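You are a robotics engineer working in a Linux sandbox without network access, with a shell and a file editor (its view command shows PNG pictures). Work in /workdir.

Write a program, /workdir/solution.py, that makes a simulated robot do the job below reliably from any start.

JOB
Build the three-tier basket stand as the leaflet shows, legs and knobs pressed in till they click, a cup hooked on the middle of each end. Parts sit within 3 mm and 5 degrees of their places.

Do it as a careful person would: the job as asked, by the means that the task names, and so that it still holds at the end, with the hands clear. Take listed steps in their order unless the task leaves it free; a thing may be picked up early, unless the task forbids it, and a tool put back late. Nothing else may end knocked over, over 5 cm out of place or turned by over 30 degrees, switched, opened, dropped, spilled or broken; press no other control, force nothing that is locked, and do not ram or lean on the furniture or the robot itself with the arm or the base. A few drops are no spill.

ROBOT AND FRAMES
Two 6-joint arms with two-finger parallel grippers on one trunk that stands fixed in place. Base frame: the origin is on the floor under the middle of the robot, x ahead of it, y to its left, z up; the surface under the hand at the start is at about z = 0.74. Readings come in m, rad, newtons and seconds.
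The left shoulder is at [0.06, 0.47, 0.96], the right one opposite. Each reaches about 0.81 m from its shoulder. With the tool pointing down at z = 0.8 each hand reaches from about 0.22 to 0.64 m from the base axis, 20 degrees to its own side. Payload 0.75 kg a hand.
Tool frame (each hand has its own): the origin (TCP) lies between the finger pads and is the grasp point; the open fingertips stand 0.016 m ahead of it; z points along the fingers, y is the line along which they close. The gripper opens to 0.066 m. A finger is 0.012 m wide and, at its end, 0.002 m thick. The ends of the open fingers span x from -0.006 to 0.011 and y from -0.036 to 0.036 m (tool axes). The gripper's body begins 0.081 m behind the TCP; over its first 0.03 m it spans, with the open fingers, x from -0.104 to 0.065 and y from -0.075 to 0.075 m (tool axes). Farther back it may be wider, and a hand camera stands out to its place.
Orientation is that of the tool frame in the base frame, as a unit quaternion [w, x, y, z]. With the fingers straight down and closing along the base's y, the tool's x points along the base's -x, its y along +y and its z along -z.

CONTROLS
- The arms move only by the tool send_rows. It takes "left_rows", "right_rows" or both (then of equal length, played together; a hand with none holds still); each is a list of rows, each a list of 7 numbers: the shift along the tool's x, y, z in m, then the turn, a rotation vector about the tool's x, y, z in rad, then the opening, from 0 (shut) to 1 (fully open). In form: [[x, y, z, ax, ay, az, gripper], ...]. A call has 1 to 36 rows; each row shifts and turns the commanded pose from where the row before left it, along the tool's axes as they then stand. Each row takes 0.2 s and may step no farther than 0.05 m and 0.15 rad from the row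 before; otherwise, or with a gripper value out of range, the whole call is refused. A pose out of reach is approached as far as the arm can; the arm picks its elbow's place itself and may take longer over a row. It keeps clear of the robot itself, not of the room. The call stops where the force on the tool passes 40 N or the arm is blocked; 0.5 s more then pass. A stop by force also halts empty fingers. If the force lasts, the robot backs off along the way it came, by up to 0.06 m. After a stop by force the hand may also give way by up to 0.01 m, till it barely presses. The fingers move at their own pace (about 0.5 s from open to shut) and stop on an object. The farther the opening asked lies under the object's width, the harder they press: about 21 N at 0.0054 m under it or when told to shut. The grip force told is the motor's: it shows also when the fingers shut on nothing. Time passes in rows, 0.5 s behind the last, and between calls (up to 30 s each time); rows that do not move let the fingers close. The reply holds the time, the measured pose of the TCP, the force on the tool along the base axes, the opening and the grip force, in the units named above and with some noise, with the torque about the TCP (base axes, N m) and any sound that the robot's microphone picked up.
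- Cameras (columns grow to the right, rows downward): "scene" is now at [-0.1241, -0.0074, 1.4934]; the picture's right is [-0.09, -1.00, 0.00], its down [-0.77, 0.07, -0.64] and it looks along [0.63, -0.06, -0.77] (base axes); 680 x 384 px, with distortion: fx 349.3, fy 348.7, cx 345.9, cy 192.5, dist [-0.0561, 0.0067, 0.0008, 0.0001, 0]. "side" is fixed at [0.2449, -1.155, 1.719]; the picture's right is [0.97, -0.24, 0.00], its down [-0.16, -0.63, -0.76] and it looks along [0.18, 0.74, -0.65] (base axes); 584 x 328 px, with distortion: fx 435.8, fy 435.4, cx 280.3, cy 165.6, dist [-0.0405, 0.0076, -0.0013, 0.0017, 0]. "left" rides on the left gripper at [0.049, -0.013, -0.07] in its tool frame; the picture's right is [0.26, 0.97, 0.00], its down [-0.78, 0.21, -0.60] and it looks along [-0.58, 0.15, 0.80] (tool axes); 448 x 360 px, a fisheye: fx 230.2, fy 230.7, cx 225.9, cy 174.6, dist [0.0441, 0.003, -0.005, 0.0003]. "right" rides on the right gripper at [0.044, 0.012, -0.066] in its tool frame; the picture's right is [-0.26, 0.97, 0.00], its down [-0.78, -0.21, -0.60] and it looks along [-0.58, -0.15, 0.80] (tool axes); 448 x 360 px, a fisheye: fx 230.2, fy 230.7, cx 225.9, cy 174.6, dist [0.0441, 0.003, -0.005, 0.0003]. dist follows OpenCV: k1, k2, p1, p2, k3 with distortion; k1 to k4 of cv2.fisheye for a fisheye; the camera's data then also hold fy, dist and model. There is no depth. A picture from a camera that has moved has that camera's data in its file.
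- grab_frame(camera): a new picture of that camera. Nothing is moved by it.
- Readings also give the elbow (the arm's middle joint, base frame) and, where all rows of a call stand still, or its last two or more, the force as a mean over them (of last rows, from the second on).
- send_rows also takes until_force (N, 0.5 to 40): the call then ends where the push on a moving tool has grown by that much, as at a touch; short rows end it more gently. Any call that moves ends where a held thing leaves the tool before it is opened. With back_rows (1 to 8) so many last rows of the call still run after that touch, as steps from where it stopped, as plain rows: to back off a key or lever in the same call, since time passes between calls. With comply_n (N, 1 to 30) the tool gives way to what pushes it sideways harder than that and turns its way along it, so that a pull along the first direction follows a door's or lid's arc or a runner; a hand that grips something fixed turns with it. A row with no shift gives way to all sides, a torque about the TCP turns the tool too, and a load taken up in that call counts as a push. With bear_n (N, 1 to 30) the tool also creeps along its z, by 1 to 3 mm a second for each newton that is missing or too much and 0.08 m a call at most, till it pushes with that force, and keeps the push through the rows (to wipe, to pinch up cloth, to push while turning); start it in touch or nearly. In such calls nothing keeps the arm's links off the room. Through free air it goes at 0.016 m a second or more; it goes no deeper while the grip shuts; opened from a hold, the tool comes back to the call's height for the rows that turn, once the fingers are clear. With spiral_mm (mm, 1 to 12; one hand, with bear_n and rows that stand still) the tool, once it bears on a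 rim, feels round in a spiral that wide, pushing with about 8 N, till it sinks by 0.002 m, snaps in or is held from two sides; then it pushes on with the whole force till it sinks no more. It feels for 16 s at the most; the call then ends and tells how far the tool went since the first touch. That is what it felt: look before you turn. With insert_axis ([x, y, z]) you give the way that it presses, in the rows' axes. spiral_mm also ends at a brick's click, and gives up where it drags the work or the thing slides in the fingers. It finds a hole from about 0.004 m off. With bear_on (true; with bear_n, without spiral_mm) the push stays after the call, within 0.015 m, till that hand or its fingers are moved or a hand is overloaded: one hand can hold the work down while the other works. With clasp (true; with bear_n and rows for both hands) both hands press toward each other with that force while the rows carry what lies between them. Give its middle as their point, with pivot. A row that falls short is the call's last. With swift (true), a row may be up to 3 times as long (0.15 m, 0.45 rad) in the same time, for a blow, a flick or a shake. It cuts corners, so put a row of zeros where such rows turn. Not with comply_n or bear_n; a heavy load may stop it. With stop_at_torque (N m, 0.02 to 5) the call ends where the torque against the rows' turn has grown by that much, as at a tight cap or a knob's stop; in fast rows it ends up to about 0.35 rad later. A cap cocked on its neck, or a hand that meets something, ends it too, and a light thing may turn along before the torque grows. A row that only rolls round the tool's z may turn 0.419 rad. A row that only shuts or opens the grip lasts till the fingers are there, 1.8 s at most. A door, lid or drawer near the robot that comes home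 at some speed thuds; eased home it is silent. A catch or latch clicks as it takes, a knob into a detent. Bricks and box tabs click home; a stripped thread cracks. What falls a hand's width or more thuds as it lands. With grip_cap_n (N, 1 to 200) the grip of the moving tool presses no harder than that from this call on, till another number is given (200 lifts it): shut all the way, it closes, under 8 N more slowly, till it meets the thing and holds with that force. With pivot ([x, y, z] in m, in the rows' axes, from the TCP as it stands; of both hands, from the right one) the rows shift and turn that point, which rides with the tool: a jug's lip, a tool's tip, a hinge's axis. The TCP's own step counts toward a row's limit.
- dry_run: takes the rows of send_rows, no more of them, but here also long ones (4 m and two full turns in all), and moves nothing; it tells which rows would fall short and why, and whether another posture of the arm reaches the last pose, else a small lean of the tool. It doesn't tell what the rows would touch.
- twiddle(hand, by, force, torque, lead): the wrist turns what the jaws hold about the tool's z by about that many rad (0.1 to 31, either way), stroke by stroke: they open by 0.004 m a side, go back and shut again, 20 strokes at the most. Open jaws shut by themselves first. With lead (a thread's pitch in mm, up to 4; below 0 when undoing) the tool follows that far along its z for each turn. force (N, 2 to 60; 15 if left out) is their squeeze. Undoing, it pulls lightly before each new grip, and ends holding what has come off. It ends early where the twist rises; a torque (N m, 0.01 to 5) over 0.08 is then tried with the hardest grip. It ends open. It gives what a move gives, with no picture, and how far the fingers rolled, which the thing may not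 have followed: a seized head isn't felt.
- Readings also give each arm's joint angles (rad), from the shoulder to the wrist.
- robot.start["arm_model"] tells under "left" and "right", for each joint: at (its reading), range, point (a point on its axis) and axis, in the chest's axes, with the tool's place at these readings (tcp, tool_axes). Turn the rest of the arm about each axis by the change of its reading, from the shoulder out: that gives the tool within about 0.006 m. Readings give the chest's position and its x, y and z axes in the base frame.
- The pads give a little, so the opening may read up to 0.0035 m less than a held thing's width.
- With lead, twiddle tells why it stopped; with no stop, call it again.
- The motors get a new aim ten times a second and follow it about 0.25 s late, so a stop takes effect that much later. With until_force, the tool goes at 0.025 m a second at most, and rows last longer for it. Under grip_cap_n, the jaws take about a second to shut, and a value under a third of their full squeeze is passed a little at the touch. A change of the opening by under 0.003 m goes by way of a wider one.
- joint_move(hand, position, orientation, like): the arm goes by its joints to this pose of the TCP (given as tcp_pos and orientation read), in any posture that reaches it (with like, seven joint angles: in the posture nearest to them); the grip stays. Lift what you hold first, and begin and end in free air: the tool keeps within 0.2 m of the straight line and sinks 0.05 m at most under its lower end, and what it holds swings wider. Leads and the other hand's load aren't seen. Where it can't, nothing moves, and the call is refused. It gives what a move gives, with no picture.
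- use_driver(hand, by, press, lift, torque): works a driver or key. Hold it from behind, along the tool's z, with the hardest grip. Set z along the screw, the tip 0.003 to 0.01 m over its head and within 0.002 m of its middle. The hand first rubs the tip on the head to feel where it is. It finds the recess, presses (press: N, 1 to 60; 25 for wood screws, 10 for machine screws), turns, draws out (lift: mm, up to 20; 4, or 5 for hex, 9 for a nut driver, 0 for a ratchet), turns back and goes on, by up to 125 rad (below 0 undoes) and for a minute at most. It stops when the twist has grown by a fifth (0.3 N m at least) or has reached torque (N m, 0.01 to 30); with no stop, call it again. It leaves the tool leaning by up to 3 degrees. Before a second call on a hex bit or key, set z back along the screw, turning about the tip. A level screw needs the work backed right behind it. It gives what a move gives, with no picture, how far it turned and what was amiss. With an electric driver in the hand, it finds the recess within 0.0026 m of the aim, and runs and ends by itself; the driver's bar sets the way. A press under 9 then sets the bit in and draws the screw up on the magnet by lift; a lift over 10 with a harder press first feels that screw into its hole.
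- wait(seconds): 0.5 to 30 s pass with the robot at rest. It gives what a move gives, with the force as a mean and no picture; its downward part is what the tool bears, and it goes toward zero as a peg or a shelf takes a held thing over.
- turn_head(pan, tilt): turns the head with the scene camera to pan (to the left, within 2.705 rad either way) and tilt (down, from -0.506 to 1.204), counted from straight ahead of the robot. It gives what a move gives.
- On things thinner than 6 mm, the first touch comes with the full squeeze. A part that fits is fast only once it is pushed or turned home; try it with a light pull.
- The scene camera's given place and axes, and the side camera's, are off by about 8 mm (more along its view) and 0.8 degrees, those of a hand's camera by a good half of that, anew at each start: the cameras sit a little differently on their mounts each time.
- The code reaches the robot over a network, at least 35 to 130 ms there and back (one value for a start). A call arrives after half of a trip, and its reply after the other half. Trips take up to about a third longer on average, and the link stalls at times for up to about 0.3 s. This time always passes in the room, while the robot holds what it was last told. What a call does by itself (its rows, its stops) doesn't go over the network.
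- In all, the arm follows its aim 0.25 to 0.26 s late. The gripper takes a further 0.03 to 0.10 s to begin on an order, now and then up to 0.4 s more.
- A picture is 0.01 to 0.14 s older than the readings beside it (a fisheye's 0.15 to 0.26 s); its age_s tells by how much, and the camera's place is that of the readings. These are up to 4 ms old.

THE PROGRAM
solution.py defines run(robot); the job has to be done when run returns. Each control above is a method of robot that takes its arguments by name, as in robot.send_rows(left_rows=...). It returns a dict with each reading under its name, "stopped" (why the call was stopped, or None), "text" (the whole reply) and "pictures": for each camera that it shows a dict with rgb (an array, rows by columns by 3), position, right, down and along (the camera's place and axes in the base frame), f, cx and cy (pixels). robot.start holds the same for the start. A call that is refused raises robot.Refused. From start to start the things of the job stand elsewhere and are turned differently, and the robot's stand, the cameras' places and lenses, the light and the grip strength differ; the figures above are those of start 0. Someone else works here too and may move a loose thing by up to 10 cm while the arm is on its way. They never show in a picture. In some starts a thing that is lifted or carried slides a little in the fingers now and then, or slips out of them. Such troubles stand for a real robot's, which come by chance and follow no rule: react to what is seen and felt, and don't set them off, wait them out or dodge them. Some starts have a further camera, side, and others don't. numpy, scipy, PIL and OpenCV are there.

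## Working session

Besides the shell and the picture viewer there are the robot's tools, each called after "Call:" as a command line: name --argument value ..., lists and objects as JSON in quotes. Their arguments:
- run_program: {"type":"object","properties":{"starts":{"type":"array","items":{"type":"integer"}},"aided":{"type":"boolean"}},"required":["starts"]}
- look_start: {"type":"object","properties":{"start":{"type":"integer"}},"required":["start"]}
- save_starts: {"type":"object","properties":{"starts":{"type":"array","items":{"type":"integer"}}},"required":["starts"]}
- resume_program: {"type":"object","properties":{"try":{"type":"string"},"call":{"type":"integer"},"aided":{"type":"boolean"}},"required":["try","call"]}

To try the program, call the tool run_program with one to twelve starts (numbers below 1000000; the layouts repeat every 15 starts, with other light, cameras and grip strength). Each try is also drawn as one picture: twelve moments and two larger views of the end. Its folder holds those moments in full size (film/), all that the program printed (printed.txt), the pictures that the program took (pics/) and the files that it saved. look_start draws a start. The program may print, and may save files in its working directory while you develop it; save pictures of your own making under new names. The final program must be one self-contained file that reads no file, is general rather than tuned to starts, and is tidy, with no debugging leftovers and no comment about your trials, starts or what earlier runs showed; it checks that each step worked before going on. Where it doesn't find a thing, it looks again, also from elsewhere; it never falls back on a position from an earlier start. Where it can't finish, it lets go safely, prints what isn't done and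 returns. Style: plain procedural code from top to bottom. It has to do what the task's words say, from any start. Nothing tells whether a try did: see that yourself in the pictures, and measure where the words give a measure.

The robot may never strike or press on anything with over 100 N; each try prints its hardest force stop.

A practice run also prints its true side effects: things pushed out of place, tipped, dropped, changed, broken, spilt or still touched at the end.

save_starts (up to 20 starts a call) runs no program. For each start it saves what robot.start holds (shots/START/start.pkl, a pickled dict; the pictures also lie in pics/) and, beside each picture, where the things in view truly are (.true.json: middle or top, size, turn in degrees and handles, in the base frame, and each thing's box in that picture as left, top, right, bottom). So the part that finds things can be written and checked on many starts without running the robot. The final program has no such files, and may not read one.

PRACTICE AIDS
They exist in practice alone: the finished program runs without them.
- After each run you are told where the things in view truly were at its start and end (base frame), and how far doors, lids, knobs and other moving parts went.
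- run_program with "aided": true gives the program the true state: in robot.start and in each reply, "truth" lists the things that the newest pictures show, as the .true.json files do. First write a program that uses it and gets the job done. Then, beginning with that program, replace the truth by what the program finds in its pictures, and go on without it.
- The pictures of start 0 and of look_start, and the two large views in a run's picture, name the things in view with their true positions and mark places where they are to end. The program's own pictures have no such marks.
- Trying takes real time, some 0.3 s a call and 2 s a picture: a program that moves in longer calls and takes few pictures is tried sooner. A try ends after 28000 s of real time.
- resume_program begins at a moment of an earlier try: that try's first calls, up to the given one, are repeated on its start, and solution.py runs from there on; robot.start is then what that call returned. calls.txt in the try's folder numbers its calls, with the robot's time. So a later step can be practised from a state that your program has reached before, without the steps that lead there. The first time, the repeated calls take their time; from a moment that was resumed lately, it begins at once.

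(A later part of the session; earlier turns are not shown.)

```bash
cd /workdir; cat src/g_look.py
```

```text
# ---------------------------------------------------------------- looking

def view_pose(arm, point, azimuth, tilt, distance, roll=0.0):
    """The tool's pose at which its camera sees a point just clear of the fingers."""
    R = pointing(azimuth, tilt, roll)
    return frame(R, point - R @ (arm.mount[:3, 3] + distance * np.array([-0.24, 0, 0.97])))


def views(arm, point, distances=(0.19, 0.24, 0.3, 0.36), square_to=np.zeros(3)):
    """Free poses from which to look at a point, best of all square to a direction; the easiest first."""
    room, found = surroundings(arm), []
    for turn, tilt, distance in itertools.product((0, -0.5, 0.5, -1, 1), (0.15, 0.35, 0.55, 0.75, 0.95), distances):
        M = view_pose(arm, point, heading(point - arm.shoulder) + turn, tilt, distance)
        slant = abs(unit(point - (M @ arm.mount)[:3, 3]) @ square_to)
        cost = strain(arm, M) + 6 * distance + 0.5 * tilt + 0.2 * abs(turn) + 3 * slant
        if cost < np.inf and clearance(M, arm.opening, room, load_of(arm)) > 0.025:
            found.append((cost, M))
    return [M for _, M in sorted(found, key=lambda f: f[0])]


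LEAFLET_LEAN = 0.47


def map_at(height):
    return np.dstack([MAP, height + np.zeros(MAP.shape[:2])])


def disc(width):
    size = int(width / MAP_STEP) | 1
    return cv2.getStructuringElement(cv2.MORPH_ELLIPSE, (size, size))


def spot_basket(picture, colour, height):
    """The rough pose of a basket on the table, from its colour; or None."""
    P = app(inv(eye(picture)), map_at(height + RIM / 2))
    share = paint(picture, colour) / (picture["rgb"].max(2) + np.float32(10))
    mask = (pixels(share, project(picture, P)) > 0.28) & in_picture(picture, P, 0)
    mask = cv2.morphologyEx(cv2.morphologyEx(mask.astype(np.uint8), cv2.MORPH_CLOSE, disc(0.014)), cv2.MORPH_OPEN, disc(0.03))
    count, labels, stats, _ = cv2.connectedComponentsWithStats(mask)
    for k in 1 + np.argsort(-stats[1:, cv2.CC_STAT_AREA]):
        centre, size, angle = cv2.minAreaRect(MAP[labels == k].astype(np.float32))
        if 0.17 < max(size) < 0.27 and 0.11 < min(size) < 0.21:
            return frame(rot_z(np.radians(angle + 90 * (size[1] > size[0]))), [*centre, height])
    return None


def overhead(pictures, height, things):
    """Each picture laid on the map at a height, and where it sees the map."""
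    P = map_at(height).reshape(-1, 3)
    for picture in pictures:
        seen = np.linalg.norm(P - eye(picture)[:3, 3], axis=1) < 0.45
        seen[seen] = in_sight(picture, P[seen], things)
        rgb = pixels(picture["rgb"], project(picture, app(inv(eye(picture)), P)))
        yield rgb.reshape(MAP.shape[:2] + (3,)).astype(np.float32), seen.reshape(MAP.shape[:2])


def warmth(rgb):
    return (rgb[..., 0] - rgb[..., 2]) / (rgb.max(2) + 10)


def filled(points):
    """The part of the map within the convex hull of some points."""
    planes = ConvexHull(points).equations
    return (MAP @ planes[:, :2].T + planes[:, 2]).max(2) < 0


def opened(mask, width):
    return cv2.morphologyEx(mask.astype(np.uint8), cv2.MORPH_OPEN, disc(width))


def chart_table(pictures):
    """Finds the table, the mat on it, and the leaflet that leans behind the mat."""
    pink = baskets["pink"].pose
    bench.top = pink[2, 3]
    layers = [np.ma.array(warmth(rgb), mask=~seen) for rgb, seen in overhead(pictures, bench.top - 0.004, baskets.values())]
    tone = np.ma.median(np.ma.stack(layers), 0)
    bench.table = filled(MAP[opened((tone > 0.34).filled(False), 0.04) > 0])
    plain = (abs(tone) < 0.22).filled(False) & bench.table
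    covered = np.any([filled(app(b.pose, box_corners(*BOUNDS["basket"]) * 1.08)[:, :2]) for b in baskets.values()], 0)
    labels = cv2.connectedComponents(opened(plain | covered, 0.05))[1]
    mat = (labels == labels[map_cell(pink[:3, 3])]) & plain
    bench.mat = filled(cv2.boxPoints(cv2.minAreaRect(MAP[mat].astype(np.float32))))
    sheet = MAP[opened(plain & ~bench.mat, 0.018) > 0]
    sheet = sheet[(sheet[:, 0] > pink[0, 3] + 0.1) & (abs(sheet[:, 1] - pink[1, 3]) < 0.35)]
    if len(sheet) > 300:
        lines = [(a, d) for a in np.arange(-0.5, 0.5, 0.02) for d in np.percentile(sheet @ rot_z(a)[:2, 0], 1) + np.arange(-3, 8) * 0.003]

        def merit(line):
            depth = sheet @ rot_z(line[0])[:2, 0] - line[1]
            return (abs(depth - 0.005) < 0.005).sum() - (abs(depth + 0.005) < 0.005).sum()

        angle, distance = max(lines, key=merit)
        depth, along = (sheet @ rot_z(angle)[:2, :2] - [distance, 0]).T
        left, right = np.percentile(along[abs(depth - 0.012) < 0.012], [0.5, 99.5])
        P = lattice([0.012, left, 0], [0.17, right, 0.265], 0.012)
        under = P[:, 0] - 0.012 - P[:, 2] * np.tan(LEAFLET_LEAN)
        P = P[(under > -0.006) & ((under < 0.008) | (np.minimum(P[:, 1] - left, right - P[:, 1]) < 0.001))]
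        scenery.append(balls(app(frame(rot_z(angle)) @ frame(p=[distance, 0, bench.top - MAT_THICKNESS]), P), 0.012))


def whiteness(rgb):
    usual = cv2.medianBlur(np.maximum(rgb.min(2), 0.68 * rgb.max(2)).astype(np.uint8), 21)
    return (rgb.min(2) / (usual + 8.0) - 1.05) / 0.35


def blueness(rgb):
    return ((rgb[..., 2] - rgb[..., :2].max(2)) / (rgb.max(2) + 10) - 0.12) / 0.1


def brownness(rgb):
    return cv2.morphologyEx(warmth(rgb), cv2.MORPH_TOPHAT, disc(0.04)) / 0.3


def likely_spots(pictures, look, height, size, things):
    """Places at which most pictures show that look so high above the floor, the likeliest first."""
    total, count = np.zeros(MAP.shape[:2]), 0.7
    for rgb, seen in overhead(pictures, np.maximum(floor_under(MAP), bench.top) + height, things):
        total, count = total + np.clip(look(rgb), 0, 1) * seen, count + seen
    share = (total / count).astype(np.float32) ** 2
    votes = cv2.GaussianBlur(share, (0, 0), size / 4 / MAP_STEP) - cv2.GaussianBlur(share, (0, 0), size / MAP_STEP)
    peaks = (votes == cv2.dilate(votes, disc(size + 0.01))) & (votes > 0.015) & bench.table
    return MAP[peaks][np.argsort(-votes[peaks])]


def nearest_views(pictures, point, things, count=6):
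    def distance(picture):
        return np.linalg.norm(eye(picture)[:3, 3] - point)

    around = point + box_corners([-0.008] * 3, [0.008] * 3)
    return [p for p in sorted(pictures, key=distance) if distance(p) < 0.48 and in_sight(p, around, things).sum() > 4][:count]


def middle(kind, pose):
    return app(pose, np.mean(BOUNDS[kind], 0))


def resting(kind, R, xy, height):
    """The pose of a part that is turned by R and rests on a level surface, its middle over xy."""
    lowest = (SHAPES[kind].samples[:, 0] @ R[2]).min()
    return frame(R, [*(xy - (R @ np.mean(BOUNDS[kind], 0))[:2]), height - lowest])


HALF_TURNS = {"cup": frame(rot_z(np.pi)), "leg": frame(rot_y(np.pi), LEG_LENGTH * EZ), "knob": frame(rot_y(np.pi), 0.04 * EZ)}


def best_shift(pictures, kind, pose, things, steps):
    """The agreement and the pose of a part at the best of some steps from a pose."""
    poses = [pose] + [moved(pose, step) for step in steps]
    merits = agreement(pictures, kind, poses, things)
    return merits.max(), poses[merits.argmax()]


def level_steps(reach, step):
    return lattice([-reach, -reach, 0], [reach, reach, 0], step)


def seek(pictures, kind, pose, things):
    """The agreement and the pose of a part that stands upright about there."""
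    pose = best_shift(pictures, kind, pose, things, level_steps(0.007, 0.0015))[1]
    pose = refine(pictures, kind, pose, things, [0.003] * 3 + [1e-5] * 3)
    return agreement(pictures, kind, [pose], things)[0], pose


def seek_turned(pictures, kind, poses, things):
    """The agreement and the pose of a part, from the rough poses that it may have."""
    reaches = (9, 6, 4) if kind == "cup" else (4, 3)
    tried = [refine(pictures[:3], kind, pose, things, [0.012, 0.012, 0.005, 0.1, 0.1, 0.3], reaches=reaches) for pose in poses]
    best = sorted(tried, key=lambda pose: -agreement(pictures[:3], kind, [pose], things)[0])[:2]
    best += [pose @ HALF_TURNS[kind] for pose in best]
    best = [refine(pictures, kind, pose, things, [0.006] * 3 + [0.1] * 3, reaches=(5, 3, 3, 2)) for pose in best]
    return max(((agreement(pictures, kind, [pose], things)[0], pose) for pose in best), key=lambda found: found[0])


def find_basket(colour, height):
    """Looks round with the head for a basket that stands at that height."""
    for arm in arms.values():
        park(arm)
    for pan in (0, 0.45, -0.45):
        note(robot.turn_head(pan=pan, tilt=0.88))
        note(robot.wait(seconds=0.5))
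        pose = spot_basket(grab("scene"), colour, height)
        if pose is not None:
            return pose
    raise GiveUp("the %s basket isn't to be seen" % colour)


def tour(arm, centre):
    """Poses from which a hand's camera sees its half of the table."""
    poses = []
    for x, y, tilt in ((-0.14, 0.44, -0.2), (0.08, 0.44, 0.25), (0.08, 0.22, 0.3), (-0.14, 0.22, -0.1), (-0.15, 0.02, 0.1)):
        point = centre + [x, -arm.side * y, 0]
        choices = [view_pose(arm, point, heading(point - arm.shoulder), tilt + more, 0.3) for more in (0, 0.15, 0.3, 0.45)]
        poses += [M for M in choices if strain(arm, M) < 0.6][:1]
    return poses


def varied_views(arm, point, count, chance):
    """Poses that see a point from all kinds of sides."""
    poses = []
    for _ in range(3000):
        M = view_pose(arm, point, heading(point - arm.shoulder) + chance.uniform(-0.9, 0.9), chance.uniform(-0.2, 0.8),
                      chance.uniform(0.19, 0.3), chance.uniform(-1, 1) * (1.3 if len(poses) % 2 else 0.3))
        lowest = min(M[2, 3] - 0.015, app(M, HAND_CORNERS)[:, 2].min())
        if strain(arm, M) < 1.2 and lowest > TABLE_HEIGHT + 0.14 and app(M, HAND_CORNERS)[:, 0].max() < baskets["pink"].pose[0, 3] + 0.12:
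            poses.append(M)
        if len(poses) == count:
            break
    return poses


def trusted(sighting):
    """Whether enough of a basket was matched to rule out a slip along its grid."""
    return sighting is not None and sighting.count[0] >= 30 and (sighting.count[1] > 0 or sighting.count[2] >= 4)


def measure_arms():
    """Both hands look over the table; their pictures give the arms' errors and the baskets' places."""
    pictures, chance = [], np.random.default_rng(0)
    centre = baskets["pink"].pose[:3, 3]
    for arm in arms.values():
        own = min((baskets["yellow"], baskets["green"]), key=lambda b: np.linalg.norm(b.pose[:3, 3] - arm.shoulder))
        taken = []
        for M in varied_views(arm, own.pose[:3, 3], 2, chance) + tour(arm, centre) + varied_views(arm, centre, 7, chance):
            if reach(arm, M):
                taken.append(snap(arm))
        park(arm)
        if not taken or not find_mount(arm, taken):
            raise GiveUp("the %s camera doesn't show its fingers" % arm.name)
        pictures += taken
    for _ in range(2):
        sightings = [see_basket(p, b.colour, b.pose) for p in pictures for b in baskets.values()
                     if np.linalg.norm(eye(p)[:3, 3] - b.pose[:3, 3]) < 0.42]
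        sightings = [s for s in sightings if trusted(s)]
        if any(sum(s.picture["hand"] == name for s in sightings) < 4 for name in arms):
            raise GiveUp("the hands' cameras don't see the baskets")
        calibrate(sightings)
    return pictures


# ---------------------------------------------------------------- finding the parts

FALLEN = {"leg": [rot_y(1.605), rot_y(1.15), rot_y(2.0)], "knob": [rot_y(np.pi / 2), rot_y(np.pi)],
          "cup": [rot_y(-np.pi / 2), rot(EX * np.pi / 2), rot(-EX * np.pi / 2), rot_y(1.31), rot_y(3.21)]}
SURE = 0.42


def known(*without):
    left_out = list(without) + [arm.held for arm in arms.values()]
    return [p for p in parts if p.pose is not None and not any(p is x for x in left_out)]


def floors_near(xy, reach):
    return np.unique(floor_under(xy + level_steps(reach, reach)[:, :2]))


def open_seats():
    top = max((b for b in baskets.values() if b.fitted), key=lambda b: b.pose[2, 3])
    return [seat(top, c) for c in empty_corners(top)]


def possible(kind, pose):
    """Whether a part at that pose would rest on something, and not lie in another."""
    if any(apart(pose, place) < 0.006 for place in open_seats()):
        return all(apart(pose, p.pose) > 0.01 for p in known())
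    above = app(pose, SHAPES[kind].samples[:, 0])[:, 2].min() - floors_near(middle(kind, pose)[:2], 0.02)
    own, room = placed(BALLS[kind], pose), obstacles(*[p for p in parts if p.kind == "holder"])
    depth = own[:, None, 3] + room[:, 3] - np.linalg.norm(own[:, None, :3] - room[:, :3], axis=2)
    sunk, overlap = (0.012, 0.003) if kind == "cup" else (0.006, 0.007)
    return np.any((above > -sunk) & (above < 0.012)) and depth.max() < overlap


def standing_at(pictures, kind, xy):
    """Agreements and poses of a part that may stand about there."""
    things, height = known(), floor_under(xy)
    pictures = nearest_views(pictures, middle(kind, resting(kind, np.eye(3), xy, height)), things)
    if kind == "cup":
        return [seek_turned(pictures, kind, [resting(kind, rot_z(a), xy, height) for a in np.arange(10) * np.pi / 5], things)]
    return [seek(pictures, kind, resting(kind, np.eye(3), xy, h), things) for h in floors_near(xy, 0.02)]


def paleness(pictures, kind, pose):
    """How much whiter a part's place looks than what lies round it."""
    inner = app(pose, BALLS[kind][:, :3])
    outer = (inner[:, None] + 0.025 * np.array([EX, -EX, EY, -EY])).reshape(-1, 3)

    def white(picture, P, share):
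        return np.percentile(pixels(picture["rgb"], project(picture, app(inv(eye(picture)), P))).min(1), share) + 5.0

    return np.median([white(p, inner, 30) / white(p, outer, 65) for p in pictures])


def fallen_at(pictures, kind, xy):
    """Agreements and poses of a part that may have fallen over about there."""
    things, height = known(), floor_under(xy)
    pictures = nearest_views(pictures, np.r_[xy, height + 0.015], things)
    if len(pictures) < 2:
        return []
    count, along = {"leg": (48, 0.032), "knob": (12, 0.008), "cup": (8, 0)}[kind]
    poses = [resting(kind, rot_z(a) @ R, xy, height) for R in FALLEN[kind] for a in np.arange(count) * 2 * np.pi / count]
    if kind != "cup":
        steps = lattice([-along, -0.008, 0], [along, 0.008, 0], 0.002)
        found = [best_shift(pictures[:3], kind, pose, things, steps @ rot_z(heading(pose[:3, 2])).T) for pose in poses]
        poses = [pose for _, pose in sorted(found, key=lambda f: -f[0]) if paleness(pictures[:3], kind, pose) > 1.1][:4]
    return [seek_turned(pictures, kind, poses, things)] if poses else []


LOOKS = {"leg": (whiteness, 0.083, 0.012, 24), "cup": (blueness, 0.02, 0.045, 4), "knob": (whiteness, 0.024, 0.018, 14)}


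def find_parts(pictures, fallen):
    """Seeks the parts whose places aren't known, if so told also as fallen over. True if none is missing."""
    for kind, (look, height, size, count) in LOOKS.items():
        missing = [p for p in parts if p.kind == kind and p.pose is None]
        if missing:
            screens = [p for p in known() if p.kind in ("basket", "cup")]
            found = [f for xy in likely_spots(pictures, look, height, size, screens)[:count] for f in standing_at(pictures, kind, xy)]
            if fallen:
                others = [p for p in known() if p.kind != "holder"]
                spots = likely_spots(pictures, look, min(height, 0.012), max(size, 0.018), others)
                found += [f for xy in spots[:count // 3 + 1] for f in fallen_at(pictures, kind, xy)]
                found += [seek(nearest_views(pictures, middle(kind, place), others), kind, place, others) for place in open_seats() if kind != "cup"]
            log("found", kind, found)
            for score, pose in sorted(found, key=lambda f: 0.05 * (lean(f[1]) > 0.5) - f[0]):
                if missing and score > SURE and possible(kind, pose):
                    missing.pop().pose = pose
    return all(p.pose is not None for p in parts)


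def find_holders(pictures):
    for xy in likely_spots(pictures, brownness, 0.01, 0.024, baskets.values())[:20]:
        legs = [p.pose for p in known() if p.kind == "leg" and np.linalg.norm(p.pose[:2, 3] - xy) < 0.012]
        score, pose = (1, legs[0]) if legs else max(standing_at(pictures, "holder", xy), key=lambda f: f[0])
        if score > SURE and all(apart(p.pose, pose) > 0.02 for p in parts if p.kind == "holder"):
            new_part("holder", frame(p=[*pose[:2, 3], bench.top]))


def look_at(arm, point, count, **choice):
    """Pictures of a point from up to so many different places."""
    poses = []
    for M in views(arm, point, **choice):
        if len(poses) < count and all(apart(M, earlier) > 0.07 for earlier in poses) and reach(arm, M):
            poses.append(M)
            yield snap(arm)


def inspect(part):
    """Takes a closer look at a part that was found again, to tell whether and how it lies there. Gives the pictures."""
    centre = middle(part.kind, part.pose)
    arm = min(arms.values(), key=lambda a: np.linalg.norm(a.shoulder - centre))
    park(other(arm))
    pictures = list(look_at(arm, centre, 4, distances=(0.15, 0.18, 0.22)))
    if len(nearest_views(pictures, centre, known(part))) > 1:
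        pose, part.pose = part.pose, None
        found = standing_at(pictures, part.kind, centre[:2]) + fallen_at(pictures, part.kind, centre[:2])
        found.append(seek_turned(nearest_views(pictures, centre, known()), part.kind, [pose], known()))
        log("found", part.kind, found)
        found = [(score - 0.03 * (lean(M) > 0.5), M) for score, M in found if score > SURE and possible(part.kind, M)]
        part.pose = max(found, key=lambda f: f[0], default=(0, None))[1]
    return pictures


def search(near, pictures=()):
    """Looks for the missing parts, first about a place and then all over the table."""
    pictures, centre = list(pictures), baskets["pink"].pose[:2, 3]
    arm = min(arms.values(), key=lambda a: np.linalg.norm(a.shoulder[:2] - near))
    rounds = [[(arm, near, 4)]]
    rounds += [[(a, centre + [x, -a.side * y], 1) for x in (-0.17, 0.0, 0.15) for y in (0.5, 0.33, 0.16)]
               + [(a, centre, 2), (a, centre - [0.15, 0], 2)] for a in (arm, other(arm))]
    for looks in rounds:
        for arm, xy, count in looks:
            park(other(arm))
            if arm.held is None:
                set_grip(arm, FULL_OPENING)
            pictures += look_at(arm, np.r_[xy, floor_under(xy)], count, distances=(0.24, 0.3, 0.36))
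        missing = [p for p in parts if p.pose is None]
        find_parts(pictures, True)
        for part in missing:
            if part.pose is not None:
                pictures += inspect(part)
        if all(p.pose is not None for p in missing):
            return
    raise GiveUp("a %s isn't to be found" % next(p.name for p in parts if p.pose is None))


def survey():
    for colour in ("pink", "yellow", "green"):
        baskets[colour] = new_part("basket", find_basket(colour, bench.top), colour)
    baskets["pink"].fitted = True
    pictures = measure_arms()
    chart_table(pictures)
    for kind in ["leg"] * 8 + ["knob"] * 4 + ["cup"] * 2:
        new_part(kind, None)
    complete = find_parts(pictures, False)
    find_holders(pictures)
    if not complete:
        search(baskets["pink"].pose[:2, 3] - [0.15, 0], pictures)


def levelled(sighting):
    """The pose of a sighted basket; the level one that fits best, unless it plainly leans."""
    seen = eye(sighting.picture) @ sighting.pose
    if lean(seen) > 0.03:
        return seen
    noise = 2 * sighting.cov + np.diag([0.0003] * 3 + [0.003] * 3) ** 2
    scale = np.linalg.cholesky(np.linalg.inv(noise)).T
    x = fit(lambda x: scale @ gap(inv(seen) @ level(seen) @ shift(x)), np.zeros(6), [0.01] * 3 + [1e-6] * 2 + [0.1], rounds=2, soft=100)[0]
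    return level(seen) @ shift(x)


def sight(arm, basket, guess, point=None):
    """A sighting of a basket by a hand's camera, or None."""
    for picture in look_at(arm, middle("basket", guess) if point is None else point, 3):
        sighting = see_basket(picture, basket.colour, guess)
        if trusted(sighting):
            return sighting
    return None


def shift_to(basket, pose):
    """Notes where a basket stands; the whole stand goes along with a basket of it."""
    if pose[:3, 0] @ basket.pose[:3, 0] < 0:
        pose = pose @ frame(rot_z(np.pi))
    change = (level(pose) if basket.fitted else pose) @ inv(basket.pose)
    for part in [p for p in parts if p.fitted] if basket.fitted else [basket]:
        part.pose = change @ part.pose


def locate_basket(arm, basket, point=None):
    """Measures where a basket stands, if need be after a look with the head."""
    for aim in (point, None):
        sighting = sight(arm, basket, basket.pose, aim)
        if sighting is not None:
            return shift_to(basket, levelled(sighting))
        shift_to(basket, find_basket(basket.colour, basket.pose[2, 3]))
    raise Setback("the %s can't be made out" % basket.name)
```

```bash
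cd /workdir; cat src/h_job.py; cat devhooks.py full.py t_dry.py dry.sh
```

```text
# ---------------------------------------------------------------- taking and setting down

def relocate(picture, part):
    """Draws a loose part's pose to a close picture. False if that doesn't show it there."""
    if part.kind == "basket":
        sighting = see_basket(picture, part.colour, part.pose)
        log("close", part, sighting)
        return sighting is not None and sighting.count[0] > 12 and apart(levelled(sighting), part.pose) < 0.006
    things = known(part)
    pose = best_shift([picture], part.kind, part.pose, things, level_steps(0.012, 0.001))[1]
    turn = [0.005, 0.005, 0.05] if part.kind == "cup" or lean(pose) > 0.3 else [1e-5] * 3
    pose = refine([picture], part.kind, pose, things, [0.003, 0.003, 0.0004] + turn, reaches=(4, 3, 2))
    score = agreement([picture], part.kind, [pose], things)[0]
    log("relocate", part, [picture], pose, score)
    if score > 0.35:
        part.pose = pose
    return score > 0.35


def lose(part, place):
    """Notes that a part's place isn't known any more, and where to seek it first."""
    part.pose, part.last = None, place


def holding(arm):
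    return arm.held is not None and max(arm.grasp.width - 0.004, 0.0008) < arm.opening < arm.grasp.width + 0.003


def check_load(arm):
    """Measures from the hand's own picture whether a small part has slid or turned in the fingers."""
    if not holding(arm):
        raise Setback("the %s has slipped out" % arm.held.name)
    picture, kind, tool = snap(arm), arm.held.kind, true_pose(arm)
    outward = unit(np.cross(EZ, tool[:3, 1]))
    axes = frame(np.c_[-outward, tool[:3, 1], np.cross(tool[:3, 1], outward)], app(tool, arm.grasp.at))
    steps, found = lattice([-0.001, -0.0015, -0.012], [0.001, 0.0015, 0.004], 0.0005) * [2, 1, 1], []
    oddness = np.linalg.norm(steps * [16, 8, 8], axis=1)
    steps, oddness = steps[oddness.argsort()] @ axes[:3, :3].T, np.sort(oddness)
    for turn in [0] if kind == "knob" else np.arange(-4, 5) * 0.08:
        turned = axes @ frame(rot_y(turn)) @ inv(axes) @ tool @ arm.gripped
        merits = agreement([picture], kind, [moved(turned, step) for step in steps], []) - oddness - 0.08 * (turn != 0)
        found.append((merits.max(), turn, moved(turned, steps[merits.argmax()])))
    _, turn, pose = max(found, key=lambda f: f[0])
    pose = refine([picture], kind, pose, [], [0.0002, 0.001, 0.001, 0.002, 0.02 if turn else 0.002, 0.005], axes)
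    score = agreement([picture], kind, [pose], [])[0]
    log("load", arm.held, [picture], pose, score, tool @ arm.gripped)
    if score > 0.3:
        arm.in_hand = inv(tool) @ pose


def let_go(arm, pose):
    """Opens the hand round a part that has come to that pose, and draws the hand back."""
    relax(arm)
    set_grip(arm, arm.grasp.opening)
    arm.held.pose, arm.held = pose, None
    slide(arm, backed(true_pose(arm), 0.05), 0.08)


def grip(part, hold, planned):
    """Looks closely at a part, comes to it along the fingers and shuts them. The hold was chosen for the planned pose."""
    arm, grasp, stance = hold.arm, hold.grasp, inv(planned) @ hold.stance
    if apart(part.pose, planned) < 0.012:
        travel(arm, backed(part.pose @ stance @ grasp.pose, 0.05))
        if not relocate(snap(arm), part):
            lose(part, planned)
    if part.pose is None or apart(part.pose, planned) >= 0.012:
        raise Setback("the %s isn't where it was" % part.name)
    goal = part.pose @ stance @ grasp.pose
    line_up(arm, backed(goal, 0.027), -goal[:3, 2], grasp.at, 0.0015)
    if not advance(arm, goal, 0.008, 0.005) and not advance(arm, goal, 0.011, 0.007):
        slide(arm, backed(goal, 0.05))
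        raise Setback("something is in the way of the %s hand" % arm.name)
    for _ in range(2):
        if apart(true_pose(arm), goal) > 0.0015:
            slide(arm, goal)
    arm.in_hand = arm.gripped = shift(gap(inv(true_pose(arm)) @ goal) * [1, 0, 1, 0, 1, 0]) @ inv(grasp.pose)
    set_grip(arm, 0)
    arm.held, arm.grasp, arm.taken_from = part, grasp, part.pose
    heard.clear()
    log("grip", arm, goal)
    if not holding(arm):
        let_go(arm, part.pose)
        raise Setback("the fingers missed the %s" % part.name)


def take(part, hold):
    """Picks a part up, unless the hand has it already."""
    arm, planned = hold.arm, part.pose
    if arm.held is part:
        return
    park(other(arm))
    set_grip(arm, hold.grasp.opening)
    if part.kind == "basket":
        locate_basket(arm, part)
    grip(part, hold, planned)
    slide(arm, moved(true_pose(arm), 0.028 * EZ))
    if part.kind != "basket":
        check_load(arm)


def pose_to_set(arm, goal):
    """The tool's pose at which the held part is at the goal or a pose that looks alike."""
    for hold in serving([present_hold(arm)], arm.held, goal, obstacles()):
        return hold.stance @ hold.grasp.pose
    raise Setback("the %s hand can't bring the %s there" % (arm.name, arm.held.name))


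def set_down(arm, pose):
    travel(arm, moved(pose_to_set(arm, pose), 0.028 * EZ))
    if arm.held.kind != "basket":
        check_load(arm)
    goal = pose_to_set(arm, pose)
    if arm.held.kind == "leg" and lean(pose) < 0.1:
        line_up(arm, moved(goal, 0.017 * EZ), EZ, arm.in_hand[:3, 3])
        if not sink(arm, moved(goal, 0.002 * EZ), 2):
            slide(arm, moved(goal, 0.028 * EZ))
            raise Setback("the leg missed its holder")
    else:
        slide(arm, moved(goal, 0.009 * EZ))
        advance(arm, moved(goal, -0.003 * EZ), 0.003, 0.002)
    let_go(arm, moved(pose, (true_pose(arm) - goal)[:3, 3] * [1, 1, 0]))


def free_spots(part, room):
    """Lists of poses in which a small part can rest well clear of all else: standing, and lying."""
    size = np.linalg.norm(np.ptp(BOUNDS[part.kind], axis=0)[:3 if part.kind == "leg" else 2]) / 2
    flat = sum(cv2.erode(area.astype(np.uint8), disc(2 * size + 0.04)) for area in (bench.mat, bench.table & ~bench.mat)) > 0
    spots = [xy for xy in MAP[::7, ::7][flat[::7, ::7]] if (np.linalg.norm(room[:, :2] - xy, axis=1) - room[:, 3]).min() > size + 0.028]
    turns = [rot_z(k * np.pi / 4) for k in range(8)]
    standing = [resting(part.kind, R, xy, ground(xy)) for xy in spots for R in (turns if part.kind == "cup" else turns[:1])]
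    if part.kind == "leg":
        standing = [moved(h.pose, 0.001 * EZ) for h in known() if h.kind == "holder"
                    and all(apart(h.pose, p.pose) > 0.02 for p in known(part) if p.kind != "holder")]
    return standing, [resting(part.kind, R @ FALLEN[part.kind][0], xy, ground(xy)) for xy in spots for R in turns]


def relay(part, takings, settings, later):
    """Moves a small part by one of the takings to a place from which one of the settings can take it on."""
    def rough(pose):
        reach = [min(np.linalg.norm(pose[:2, 3] - h.arm.shoulder[:2]) for h in (some[0], some[-1])) for some in (takings, settings)]
        return max(*reach, 0.5) + 0.2 * apart(pose, part.pose)

    room = obstacles(part)
    for spots in free_spots(part, np.vstack([room, later])) if takings and settings else ():
        plans = []
        for pose in sorted(spots, key=rough)[:160]:
            first = serving(takings, part, pose, room)
            second = first and serving(settings, part, pose, later)
            if second:
                plans.append((first[0].cost + second[0].cost, first[0], pose))
            if len(plans) == 12:
                break
        if plans:
            _, hold, pose = min(plans, key=lambda plan: plan[0])
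            log("relay", part, hold, pose)
            take(part, hold)
            return set_down(hold.arm, pose)
    raise GiveUp("no hand can bring the %s to its place" % part.name)


def hand_over(basket, takings, goal):
    """Passes a basket in the air from the hand that gets at it to the one that gets at its place."""
    def takers(giver, tool, pose):
        choices = serving([h for h in holds(basket) if h.arm is not giver], basket, pose, np.vstack([room, arm_balls(giver, tool)]))
        choices = serving([h for h in choices if apart(h.stance @ h.grasp.pose, tool) > 0.18], basket, goal, room)
        return [h for h in choices if clearance(h.stance @ h.grasp.pose, 0, room, (basket, inv(h.grasp.pose))) > 0.03]

    def plans():
        for x, z in itertools.product((0.31, 0.27, 0.36), (0.13, 0.25)):
            pose = frame(rot_z(np.pi / 2), [x, 0, bench.top + z])
            for hold in serving(takings, basket, pose, room)[:40]:
                tool = best_stance(hold.arm, basket, hold.grasp, pose, room)[1] @ hold.grasp.pose
                if abs(tool[1, 3]) > 0.09 and takers(hold.arm, tool, pose):
                    yield hold, pose

    room = obstacles(basket)
    for hold, pose in plans():
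        giver, taker = hold.arm, other(hold.arm)
        log("relay", basket, hold, pose)
        take(basket, hold)
        travel(giver, pose_to_set(giver, pose))
        set_grip(taker, FULL_OPENING)
        sighting = sight(taker, basket, true_pose(giver) @ giver.in_hand)
        if sighting is not None:
            basket.pose = levelled(sighting)
            for hold in takers(giver, true_pose(giver), basket.pose):
                set_grip(taker, hold.grasp.opening)
                grip(basket, hold, basket.pose)
                let_go(giver, basket.pose)
                return park(giver)
        raise Setback("the %s can't be passed on" % basket.name)
    raise GiveUp("no hand can bring the %s to its place" % basket.name)


def carrier():
    return next((arm for arm in arms.values() if arm.held is not None), None)


def fetch(part, goal):
    """Gets a part into a hand that can set it at the goal, if need be by way of other places. Gives the arm."""
    for _ in range(5):
        room, arm = obstacles(part), carrier()
        takings = serving(holds(part), part, part.pose, room) if arm is None else [present_hold(arm)]
        direct = serving(takings, part, goal, room)
        if arm is None:
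            log("plan", part, direct[0] if direct else None)
        if direct and arm is not None:
            return arm
        if direct:
            take(part, direct[0])
        elif part.kind == "basket":
            hand_over(part, takings, goal)
        else:
            relay(part, takings, serving(holds(part), part, goal, room), room)
    raise Setback("the %s can't be taken the right way" % part.name)


def put_away(arm):
    """Sets what a hand holds on a free spot, or else where it was taken from."""
    part, here = arm.held, true_pose(arm)
    for spots in (() if part.kind == "basket" else free_spots(part, obstacles())) + ([arm.taken_from],):
        for pose in sorted(spots, key=lambda pose: apart(pose, here))[:200]:
            if any(hold.cost < 2 for hold in serving([present_hold(arm)], part, pose, obstacles())):
                return set_down(arm, pose)


# ---------------------------------------------------------------- fitting a part

def press_in(arm, basket, corner):
    """Presses the held leg or knob into a basket's tube till it clicks."""
    part = arm.held
    if "snap" not in heard:
        locate_basket(arm, basket, app(basket.pose, TUBES[corner] * 0.5))
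        travel(arm, moved(pose_to_set(arm, seat(basket, corner)), 0.028 * EZ))
        check_load(arm)
        goal = pose_to_set(arm, seat(basket, corner))
        line_up(arm, moved(goal, 0.015 * EZ), EZ, arm.in_hand[:3, 3])
        entered, q = sink(arm, moved(goal, 0.002 * EZ), 3), arm.q
        log("enter", arm, seat(basket, corner))
        for force in (4, 8, 12):
            if entered and "snap" not in heard:
                press(arm, q, force)
                log("press", arm, seat(basket, corner))
        if "snap" not in heard:
            relax(arm)
            if "snap" not in heard:
                slide(arm, moved(true_pose(arm), 0.014 * EZ))
            if "snap" not in heard:
                raise Setback("the %s %s" % (part.name, "didn't click" if entered else "missed its hole"))
            advance(arm, goal)
    part.fitted = True
    let_go(arm, seat(basket, corner))
    log("done", arm, part)


def highest_tube(sighting, place):
    """How far the highest of a sighted basket's tubes is above its place."""
    return (app(eye(sighting.picture) @ sighting.pose, TUBES) - app(place, TUBES))[:, 2].max()


def stack(arm, lower):
    """Sets the held basket on the legs that stand in the lower one, while the other hand's camera watches."""
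    basket, observer = arm.held, other(arm)
    park(observer)
    travel(arm, moved(pose_to_set(arm, moved(lower.pose, TIER * EZ)), 0.04 * EZ))
    set_grip(observer, FULL_OPENING)
    sighting = sight(observer, basket, true_pose(arm) @ arm.in_hand, lower.pose[:3, 3] + TIER * EZ)
    log("held", true_pose(arm) @ arm.in_hand, sighting)
    if sighting is not None:
        arm.in_hand = inv(true_pose(arm)) @ eye(sighting.picture) @ sighting.pose
        below = see_basket(sighting.picture, lower.colour, lower.pose)
        log("held", lower.pose, below)
        if trusted(below):
            shift_to(lower, levelled(below))
    goal = pose_to_set(arm, moved(lower.pose, TIER * EZ))
    place = goal @ arm.in_hand
    line_up(arm, moved(goal, 0.019 * EZ), EZ, arm.in_hand[:3, 3])
    lowered = sink(arm, moved(goal, 0.001 * EZ), 2)
    sighting = sighting and see_basket(snap(observer), basket.colour, place)
    log("held", place, sighting)
    if highest_tube(sighting, place) > 0.008 if trusted(sighting) else not lowered:
        slide(arm, moved(goal, 0.04 * EZ))
        raise Setback("the %s missed a leg" % basket.name)
    park(observer)
    let_go(arm, place)
    sighting = sight(arm, basket, place)
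    log("held", place, sighting)
    if sighting is None or highest_tube(sighting, place) > 0.006:
        raise Setback("the %s doesn't sit on its legs" % basket.name)
    basket.fitted = True
    shift_to(basket, levelled(sighting))
    log("done", arm, basket)


def see_hung(arm, cup, basket, end):
    """The pose of a cup on a basket's end, measured against the basket in the same pictures; or None."""
    pictures, place = [], hanger(basket, end)
    for picture in look_at(arm, app(basket.pose, [end * 0.08, 0, RIM]), 3, square_to=place[:3, 1]):
        sighting = see_basket(picture, basket.colour, basket.pose)
        if trusted(sighting):
            pictures.append(dict(picture, eye=basket.pose @ inv(sighting.pose)))
    things = known(cup)
    pose = best_shift(pictures, "cup", place, things, np.outer(np.arange(-20, 21) * 0.001, place[:3, 1]))[1]
    pose = refine(pictures, "cup", pose, things, [0.0005, 0.003, 0.001, 0.002, 0.005, 0.002], place @ frame(p=[HOOK_REACH, 0, CUP_HEIGHT]))
    score = agreement(pictures, "cup", [pose], things)[0]
    log("hung", pictures, basket, place, pose, score)
    return pose if score > SURE else None


def hang(arm, basket, end):
    """Hooks the held cup over the middle of a basket's end."""
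    cup = arm.held
    locate_basket(arm, basket, app(basket.pose, [end * 0.04, 0, RIM]))
    place = hanger(basket, end)
< truncated lines 315-326 >
...ce)
    cup.pose = see_hung(arm, cup, basket, end)
    if cup.pose is None:
        lose(cup, place)
    if cup.pose is None or abs((inv(place) @ cup.pose)[1, 3]) > 0.002:
        raise Setback("the cup doesn't hang on the middle of the end")
    cup.fitted = True
    log("done", arm, cup)


# ---------------------------------------------------------------- the job

def recover():
    """Makes sure of what each hand holds after a setback, and seeks what is lost."""
    for arm in arms.values():
        if arm.held is not None and not holding(arm):
            lose(arm.held, true_pose(arm) @ arm.in_hand)
            arm.held = None
    for part in parts:
        if part.pose is None and carrier() is not None and carrier().held is part:
            part.pose = true_pose(carrier()) @ carrier().in_hand
        elif part.pose is None and part.kind == "basket":
            part.pose = find_basket(part.colour, bench.top)
        elif part.pose is None:
            search(part.last[:2, 3])


def persist(step, *details):
    """Does a step, and begins it again after a setback; now and then with the part taken anew."""
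    for attempt in range(1, 13):
        try:
            arm = carrier()
            if attempt % 4 == 0 and arm is not None and holding(arm) and "snap" not in heard:
                part = arm.held
                put_away(arm)
                if arm.held is None:
                    lose(part, part.pose)
            recover()
            return step(*details)
        except Setback as trouble:
            print("Again, since %s." % trouble)
    raise GiveUp("it went wrong too often")


def nearest_part(kind, places):
    """The part that a hand holds, or else the loose one for the first of the places, leaving suitable ones for the others."""
    if carrier() is not None:
        return carrier().held
    loose = [p for p in known() if p.kind == kind and not p.fitted]
    return loose[linear_sum_assignment([[apart(place, p.pose) ** 2 for p in loose] for place in places])[1][0]]


def fill_corner(kind, basket):
    corners = sorted(empty_corners(basket), key=lambda c: -round(seat(basket, c)[0, 3], 1))
    if corners:
        places = [seat(basket, c) for c in corners]
        press_in(fetch(nearest_part(kind, places), places[0]), basket, corners[0])


def fill_corners(kind, colour):
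    while empty_corners(baskets[colour]):
        persist(fill_corner, kind, baskets[colour])


def put_on(basket, lower):
    if carrier() is None:
        arm = min(arms.values(), key=lambda a: np.linalg.norm(a.shoulder - lower.pose[:3, 3]))
        park(other(arm))
        locate_basket(arm, lower)
    stack(fetch(basket, moved(lower.pose, TIER * EZ)), lower)


def add_basket(colour, lower):
    persist(put_on, baskets[colour], baskets[lower])


def add_cup(end, colour):
    basket = baskets[colour]
    ends = [end] + [-end] * (sum(p.kind == "cup" and not p.fitted for p in parts) - 1)
    persist(lambda: hang(fetch(nearest_part("cup", [hanger(basket, e) for e in ends]), hanger(basket, end)), basket, end))


def clear_the_way():
    """Moves the knobs and cups that no hand would get at beside the finished stand."""
    tiers = [moved(baskets["pink"].pose, k * TIER * EZ) for k in range(3)]
    stand = [placed(BALLS["basket"], M) for M in tiers]
    stand += [placed(BALLS["leg"], M @ frame(p=tube - PEG_LENGTH * EZ)) for M in tiers[:2] for tube in TUBES]
    top = SimpleNamespace(pose=tiers[2])
    for part in [p for p in parts if p.kind in ("knob", "cup")]:
        later = np.vstack([obstacles(part, *[p for p in parts if p.kind in ("leg", "basket")])] + stand)
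        if all(hold.cost > 2 for hold in serving(holds(part), part, part.pose, later)):
            places = [seat(top, c) for c in range(4)] if part.kind == "knob" else [hanger(top, e) for e in (-1, 1)]
            settings = serving(holds(part), part, min(places, key=lambda place: apart(place, part.pose)), later)
            takings = serving(holds(part), part, part.pose, obstacles(part)) if carrier() is None else [present_hold(carrier())]
            relay(part, takings, settings, later)


STEPS = [("finding the parts", survey), ("making room", persist, clear_the_way),
         ("the lower legs", fill_corners, "leg", "pink"), ("the yellow basket", add_basket, "yellow", "pink"),
         ("the upper legs", fill_corners, "leg", "yellow"), ("the green basket", add_basket, "green", "yellow"),
         ("the knobs", fill_corners, "knob", "green"),
         ("the first cup", add_cup, -1, "green"), ("the second cup", add_cup, 1, "green")]


def withdraw():
    """Leaves the hands empty and clear of the work."""
    for arm in arms.values():
        for _ in range(3):
            try:
                if holding(arm) and "snap" not in heard:
                    put_away(arm)
                if arm.held is not None:
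                    advance(arm, moved(true_pose(arm), (bench.top - true_pose(arm)[2, 3]) * EZ))
                    let_go(arm, true_pose(arm) @ arm.in_hand)
                park(arm)
                break
            except Setback as trouble:
                print("While clearing away, %s." % trouble)


def run(robot):
    begin(robot)
    for done, (name, step, *details) in enumerate(STEPS):
        try:
            step(*details)
        except (GiveUp, Setback, robot.Refused) as trouble:
            print("Stopped, since %s. Not done: %s." % (trouble, ", ".join(s[0] for s in STEPS[done:])))
            break
        print("Done: %s." % name)
    withdraw()
# ---- dev hooks
import pickle, time, sys, os
np.set_printoptions(linewidth=200, suppress=True, precision=1)
DEV = SimpleNamespace(calls=0, pics=[], truth=None, t=0)
class Tap:
    def __init__(s, r): s.r = r; s.start = r.start; s.Refused = r.Refused
    def __getattr__(s, n):
        f = getattr(s.r, n)
        def g(**k):
            DEV.calls += 1; r = f(**k)
            if r.get('truth'): DEV.truth = r['truth']
            if 't' in r: DEV.t = r['t']
            DEV.reply = r
            if r.get('heard') or r.get('stopped'): print('[%d] %s HEARD %s STOPPED %s'%(DEV.calls,n,r.get('heard'),r.get('stopped')))
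            return r
        return g
_snap = snap
def snap(arm):
    p = _snap(arm); p['call'] = DEV.calls; p['truth'] = DEV.truth; DEV.pics.append(p); return p
STATE = ['arms', 'baskets', 'parts', 'scenery', 'bench']
def checkpoint(name):
    g = globals(); pickle.dump({k: g[k] for k in STATE if k in g}, open(f'ck_{name}.pkl', 'wb')); print('CHECKPOINT', name, 'call', DEV.calls, 't', DEV.t, 'cpu %.0f'%time.process_time())
def restore(r, path):
    global robot
    robot = r; g = globals()
    for k, v in pickle.load(open(path, 'rb')).items():
        if isinstance(v, dict): g[k].clear(); g[k].update(v)
        elif isinstance(v, list): g[k][:] = v
        else: g[k].__dict__.update(v.__dict__)
def dump():
    for p in DEV.pics: p.pop('tensor',None); p.pop('grain',None)
    pickle.dump(DEV.pics, open('pics.pkl', 'wb')); pickle.dump(DEV.log, open('log.pkl', 'wb')); pickle.dump(DEV.moves, open('moves.pkl', 'wb'))
def truth(name, near=None):
    c = [t for t in DEV.truth if name in t['name']]
    return c if near is None else min(c, key=lambda t: np.linalg.norm(np.subtract(t['centre'][:len(near)], near)))
def mm(v): return np.round(np.asarray(v) * 1000, 1)
def resume(r,path):
    r=Tap(r); DEV.truth=r.start.get('truth'); restore(r,'/workdir/runs/'+path); note(r.start); return r
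def rectify(pic,origin,e1,e2,w,h,step=0.0002):
    x,y=np.meshgrid(np.arange(-w,w+1e-9,step),np.arange(h,-h-1e-9,-step))
    P=np.asarray(origin)+x[...,None]*e1+y[...,None]*e2
    im=np.ascontiguousarray(pixels(pic['rgb'],project(pic,app(inv(eye(pic)),P))))
    for k in range(-int(h*100),int(h*100)+1):
        v=int(round((h-k*0.01)/step)); cv2.line(im,(0,v),(8,v),(255,255,0),1); cv2.putText(im,'%.0f'%(np.dot(origin,e2)*1000+k*10),(9,v+4),0,0.35,(255,255,0),1)
    for k in range(-int(w*100),int(w*100)+1):
        u=int(round((w+k*0.01)/step)); cv2.line(im,(u,0),(u,8),(255,255,0),1)
    return im
def side_view(pic,c,w,h,step=0.0002):
    d=unit((np.asarray(c)-eye(pic)[:3,3])*[1,1,0]); return rectify(pic,c,np.cross(d,EZ),EZ,w,h,step)
def save_row(name,ims):
    H=max(i.shape[0] for i in ims); cv2.imwrite(name,np.hstack([np.pad(i,((0,H-i.shape[0]),(0,3),(0,0))) for i in ims])[...,::-1])
def tpose(t,off=(0,0.002,0)):
    return frame(rot_z(np.radians(t['yaw'])),np.array([*t['centre'][:2],t['foot_top_z'][0]])+off)
def hear():
    h=list(heard); heard.clear(); return h
def tell(t): return '%s %s yaw %.0f tilt %d z %s'%(t['name'][:6],t['centre'],t['yaw'],t['tilt'],t['foot_top_z'])
def draw(p,kind,pose,things=(),size=80,zoom=4,also=None):
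    M=inv(eye(p))@pose; c=project(p,app(M,np.mean(BOUNDS[kind],0)))
    im=cv2.resize(cv2.getRectSubPix(p['rgb'],(size,size),tuple(map(float,c))),None,fx=zoom,fy=zoom,interpolation=cv2.INTER_CUBIC)
    for X,col in ((also,(0,255,255)),(pose,(255,0,0))):
        if X is None: continue
        P,D,con=outline(p,kind,X,things)
        for uv in (project(p,app(inv(eye(p))@X,P))-c+size/2)*zoom-0.5: cv2.circle(im,tuple(np.round(uv*16).astype(int)),14,col,-1,cv2.LINE_AA,4)
    return im
DEV.log=[]; DEV.moves=[]; DEV.sounds=[]
def log(what,*a):
    import copy
    if what in('relocate','load'):
        part,pics,pose,score=a[:4]; old=a[4] if len(a)>4 else part.pose; arm=arms[pics[0]['hand']]; A=true_pose(arm)[:3,:3] if what=='load' else np.eye(3)
        d=np.r_[A.T@(pose-old)[:3,3],A.T@gap(pose@inv(old))[3:]]; txt='%s %.2f %s'%(part.kind,score,mm(d))
        if what=='load' and DEV.truth and truth(part.kind): t=truth(part.kind,middle(part.kind,pose)); txt+=' true %s tilt %d/%d'%(mm(np.subtract(t['centre'],middle(part.kind,pose))),t['tilt'],np.degrees(lean(pose)))
        DEV.log.append(dict(what=what,kind=part.kind,pic=pics[0],pose=pose,old=old,score=score,call=DEV.calls))
    elif what=='grip': txt='%.1f %s'%(a[0].opening*1000,mm((inv(a[1])@true_pose(a[0]))[:3,3]))
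    elif what=='move':
        arm,path,speed,free=a; DEV.moves.append(dict(call=DEV.calls,hand=arm.name,path=np.array(path),q=arm.q,c=arm.command,speed=speed,free=free,droop=arm.droop,drag=arm.drag,force=arm.force,opening=arm.opening)); return
    elif what=='found': txt=a[0]+' '+' '.join('%.2f%s%s/%d'%(s,'' if possible(a[0],M) else 'x',mm(M[:3,3]).round(),np.degrees(lean(M))) for s,M in sorted(a[1],key=lambda f:-f[0])[:(10 if len([p for p in parts if p.pose is None])>2 else 4)])
    elif what in('lineup','advance','stir'):
        arm,d=a; out=unit((true_pose(arm)[:3,3]-arm.shoulder)*[1,1,0]); A=np.array([out,np.cross(EZ,out),EZ]); txt='%s F%s'%(mm(A@d),(A@arm.force).round())
    elif what=='close': txt='None' if a[1] is None else '%s %s'%(mm(gap(inv(a[0].pose)@levelled(a[1]))),a[1].count)
    elif what=='hung':
        pics,b,H,pose,score=a; txt='%d %.2f %s'%(len(pics),score,mm(gap(inv(H)@pose)))
        if DEV.truth and truth('green') and truth('cup'): txt+=' true %s'%mm(gap(inv(tpose(truth('cup',H[:3,3]),(0,0,0)))@tpose(truth('green')[0],(0,0,0))))[:3]
    elif what=='relay': txt='%s by %s cost %.2f tilt %.1f to %s lean %.1f'%(a[0].name,a[1].arm.name,a[1].cost,np.pi-lean(a[1].grasp.pose),mm(a[2][:3,3]),lean(a[2]))
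    elif what=='plan':
        part,p=a; txt='%s at %s '%(part.name,mm(part.pose[:3,3]))+('NONE' if p is None else '%s cost %.2f tilt %.1f'%(p.arm.name,p.cost,np.pi-lean(p.grasp.pose)))
    elif what in('enter','press'):
        arm,place=a; txt='%s F%s %s'%(mm(app(true_pose(arm),arm.in_hand[:3,3])-place[:3,3]),arm.force,heard)
    elif what=='done':
        arm,part=a; txt=part.name; checkpoint('%s%d'%(part.kind,sum(p.fitted and p.kind==part.kind for p in parts)))
    elif what=='held': txt='None' if a[1] is None else '%s %s'%(mm(gap(inv(a[0])@eye(a[1].picture)@a[1].pose)),a[1].count)
    elif what=='ease': txt='%s %s %.2f'%(a[0].kind,mm(a[0].pose[:3,3]),a[1])
    else: txt=' '.join(map(str,a))
    print('[%d] %s %s'%(DEV.calls,what,txt))
def loadpic(path):
    import json
    d=json.load(open(path[:-4]+'.json')); p=dict(d); p['rgb']=cv2.imread(path)[...,::-1].copy(); h=path[:-4].split('_')[-1]; p['file']=path
    if h in arms: p.update(hand=h,q=ik(arms[h],camera_frame(p)@inv(arms[h].stated_mount)))
    return p
_print=print
DEV.lines=[]
def print(*a,**k):
    t=' '.join(map(str,a)); DEV.lines.append(t); __name__=='lib' or open('dev.txt','a').write(t+'\n')
    if __name__!='lib' and t.startswith(('Again','Stopped','Done: find','Done: mak')): checkpoint('c%d'%DEV.calls); t='%d %s'%(DEV.calls,t)
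    if not t.startswith(('[','CHECK','Done')) and not ' Done' in t or __name__=='lib': _print(t[:200])
_run=run
def go_on(r,first):
    g=globals(); g['begin']=lambda r:None; del STEPS[:first]; _run(r)
def run(r):
    try: test(r)
    except (GiveUp,Setback) as e: print('FAILED',repr(e),'call',DEV.calls)
    finally: dump(); print('end call',DEV.calls,'t',DEV.t)
def test(r):
    r=Tap(r); DEV.truth=r.start.get('truth'); _run(r)
# dry planning of the whole job, no robot
import sys,time
from off import *
L=lib
def follow(arm,path,speed=0,free=True): arm.q=np.array(path[-1])
def set_grip(arm,o): arm.opening=o if o else arm.want
def look(arm,point,**k):
    for M in views(arm,point,**k):
        if reach(arm,M): return True
    raise Setback('no view')
def sight(arm,b,guess,point=None):
    look(arm,middle('basket',guess) if point is None else point); return SimpleNamespace(picture=dict(eye=np.eye(4)),pose=guess,cov=np.eye(6)*1e-8,count=[99,1,9])
_grip=L.grip
def grip(part,hold,planned): hold.arm.want=hold.grasp.width; _grip(part,hold,planned)
def press(*a): heard.add('snap')
def see_hung(arm,cup,b,end): look(arm,app(b.pose,[end*.08,0,RIM]),square_to=hanger(b,end)[:3,1]); return hanger(b,end)
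out=[]
def log(w,*a):
    if w=='plan': out.append('%s:%s'%(a[0].kind[0],'-' if a[1] is None else '%s%.1f/%.1f'%(a[1].arm.name[0].upper(),a[1].cost,np.pi-lean(a[1].grasp.pose))))
    if w=='relay': out.append('>%s%.1f%s'%(a[1].arm.name[0].upper(),a[1].cost,(a[2][:3,3]*100).round().astype(int)))
for k,v in dict(learn_play=lambda *a:None,follow=follow,set_grip=set_grip,sight=sight,grip=grip,press=press,see_hung=see_hung,log=log,snap=lambda a:None,relocate=lambda *a:True,check_load=lambda a:None,relax=lambda a:None,see_basket=lambda *a:None,print=lambda t:t.startswith('Done') or out.append('\n   '+t+'\n')).items(): setattr(L,k,v)
L.begin=lambda r:None; del STEPS[0]
def nofind(*a): raise GiveUp('find_basket')
L.find_basket=nofind
def dry(n,change=None):
    restore(None,folder(n)+'/ck_parts.pkl'); out.clear(); t=time.time()
    for a in arms.values(): a.held=None
    if change: change()
    L._run(SimpleNamespace(Refused=OSError)); print(n,'%.0fs'%(time.time()-t),' '.join(out),flush=True)
if __name__=='__main__':
    for n in map(int,sys.argv[1:]): dry(n)
python3 t_dry.py 9 0 1 2 3 4 5 6 > tmp/s1.txt 2>&1 & python3 t_dry.py 7 8 10 11 12 13 14 > tmp/s2.txt 2>&1; wait; cat tmp/s1.txt tmp/s2.txt | grep -v '^ *$' | awk '!s[$0]++' | cut -c1-320 | tail -50
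```

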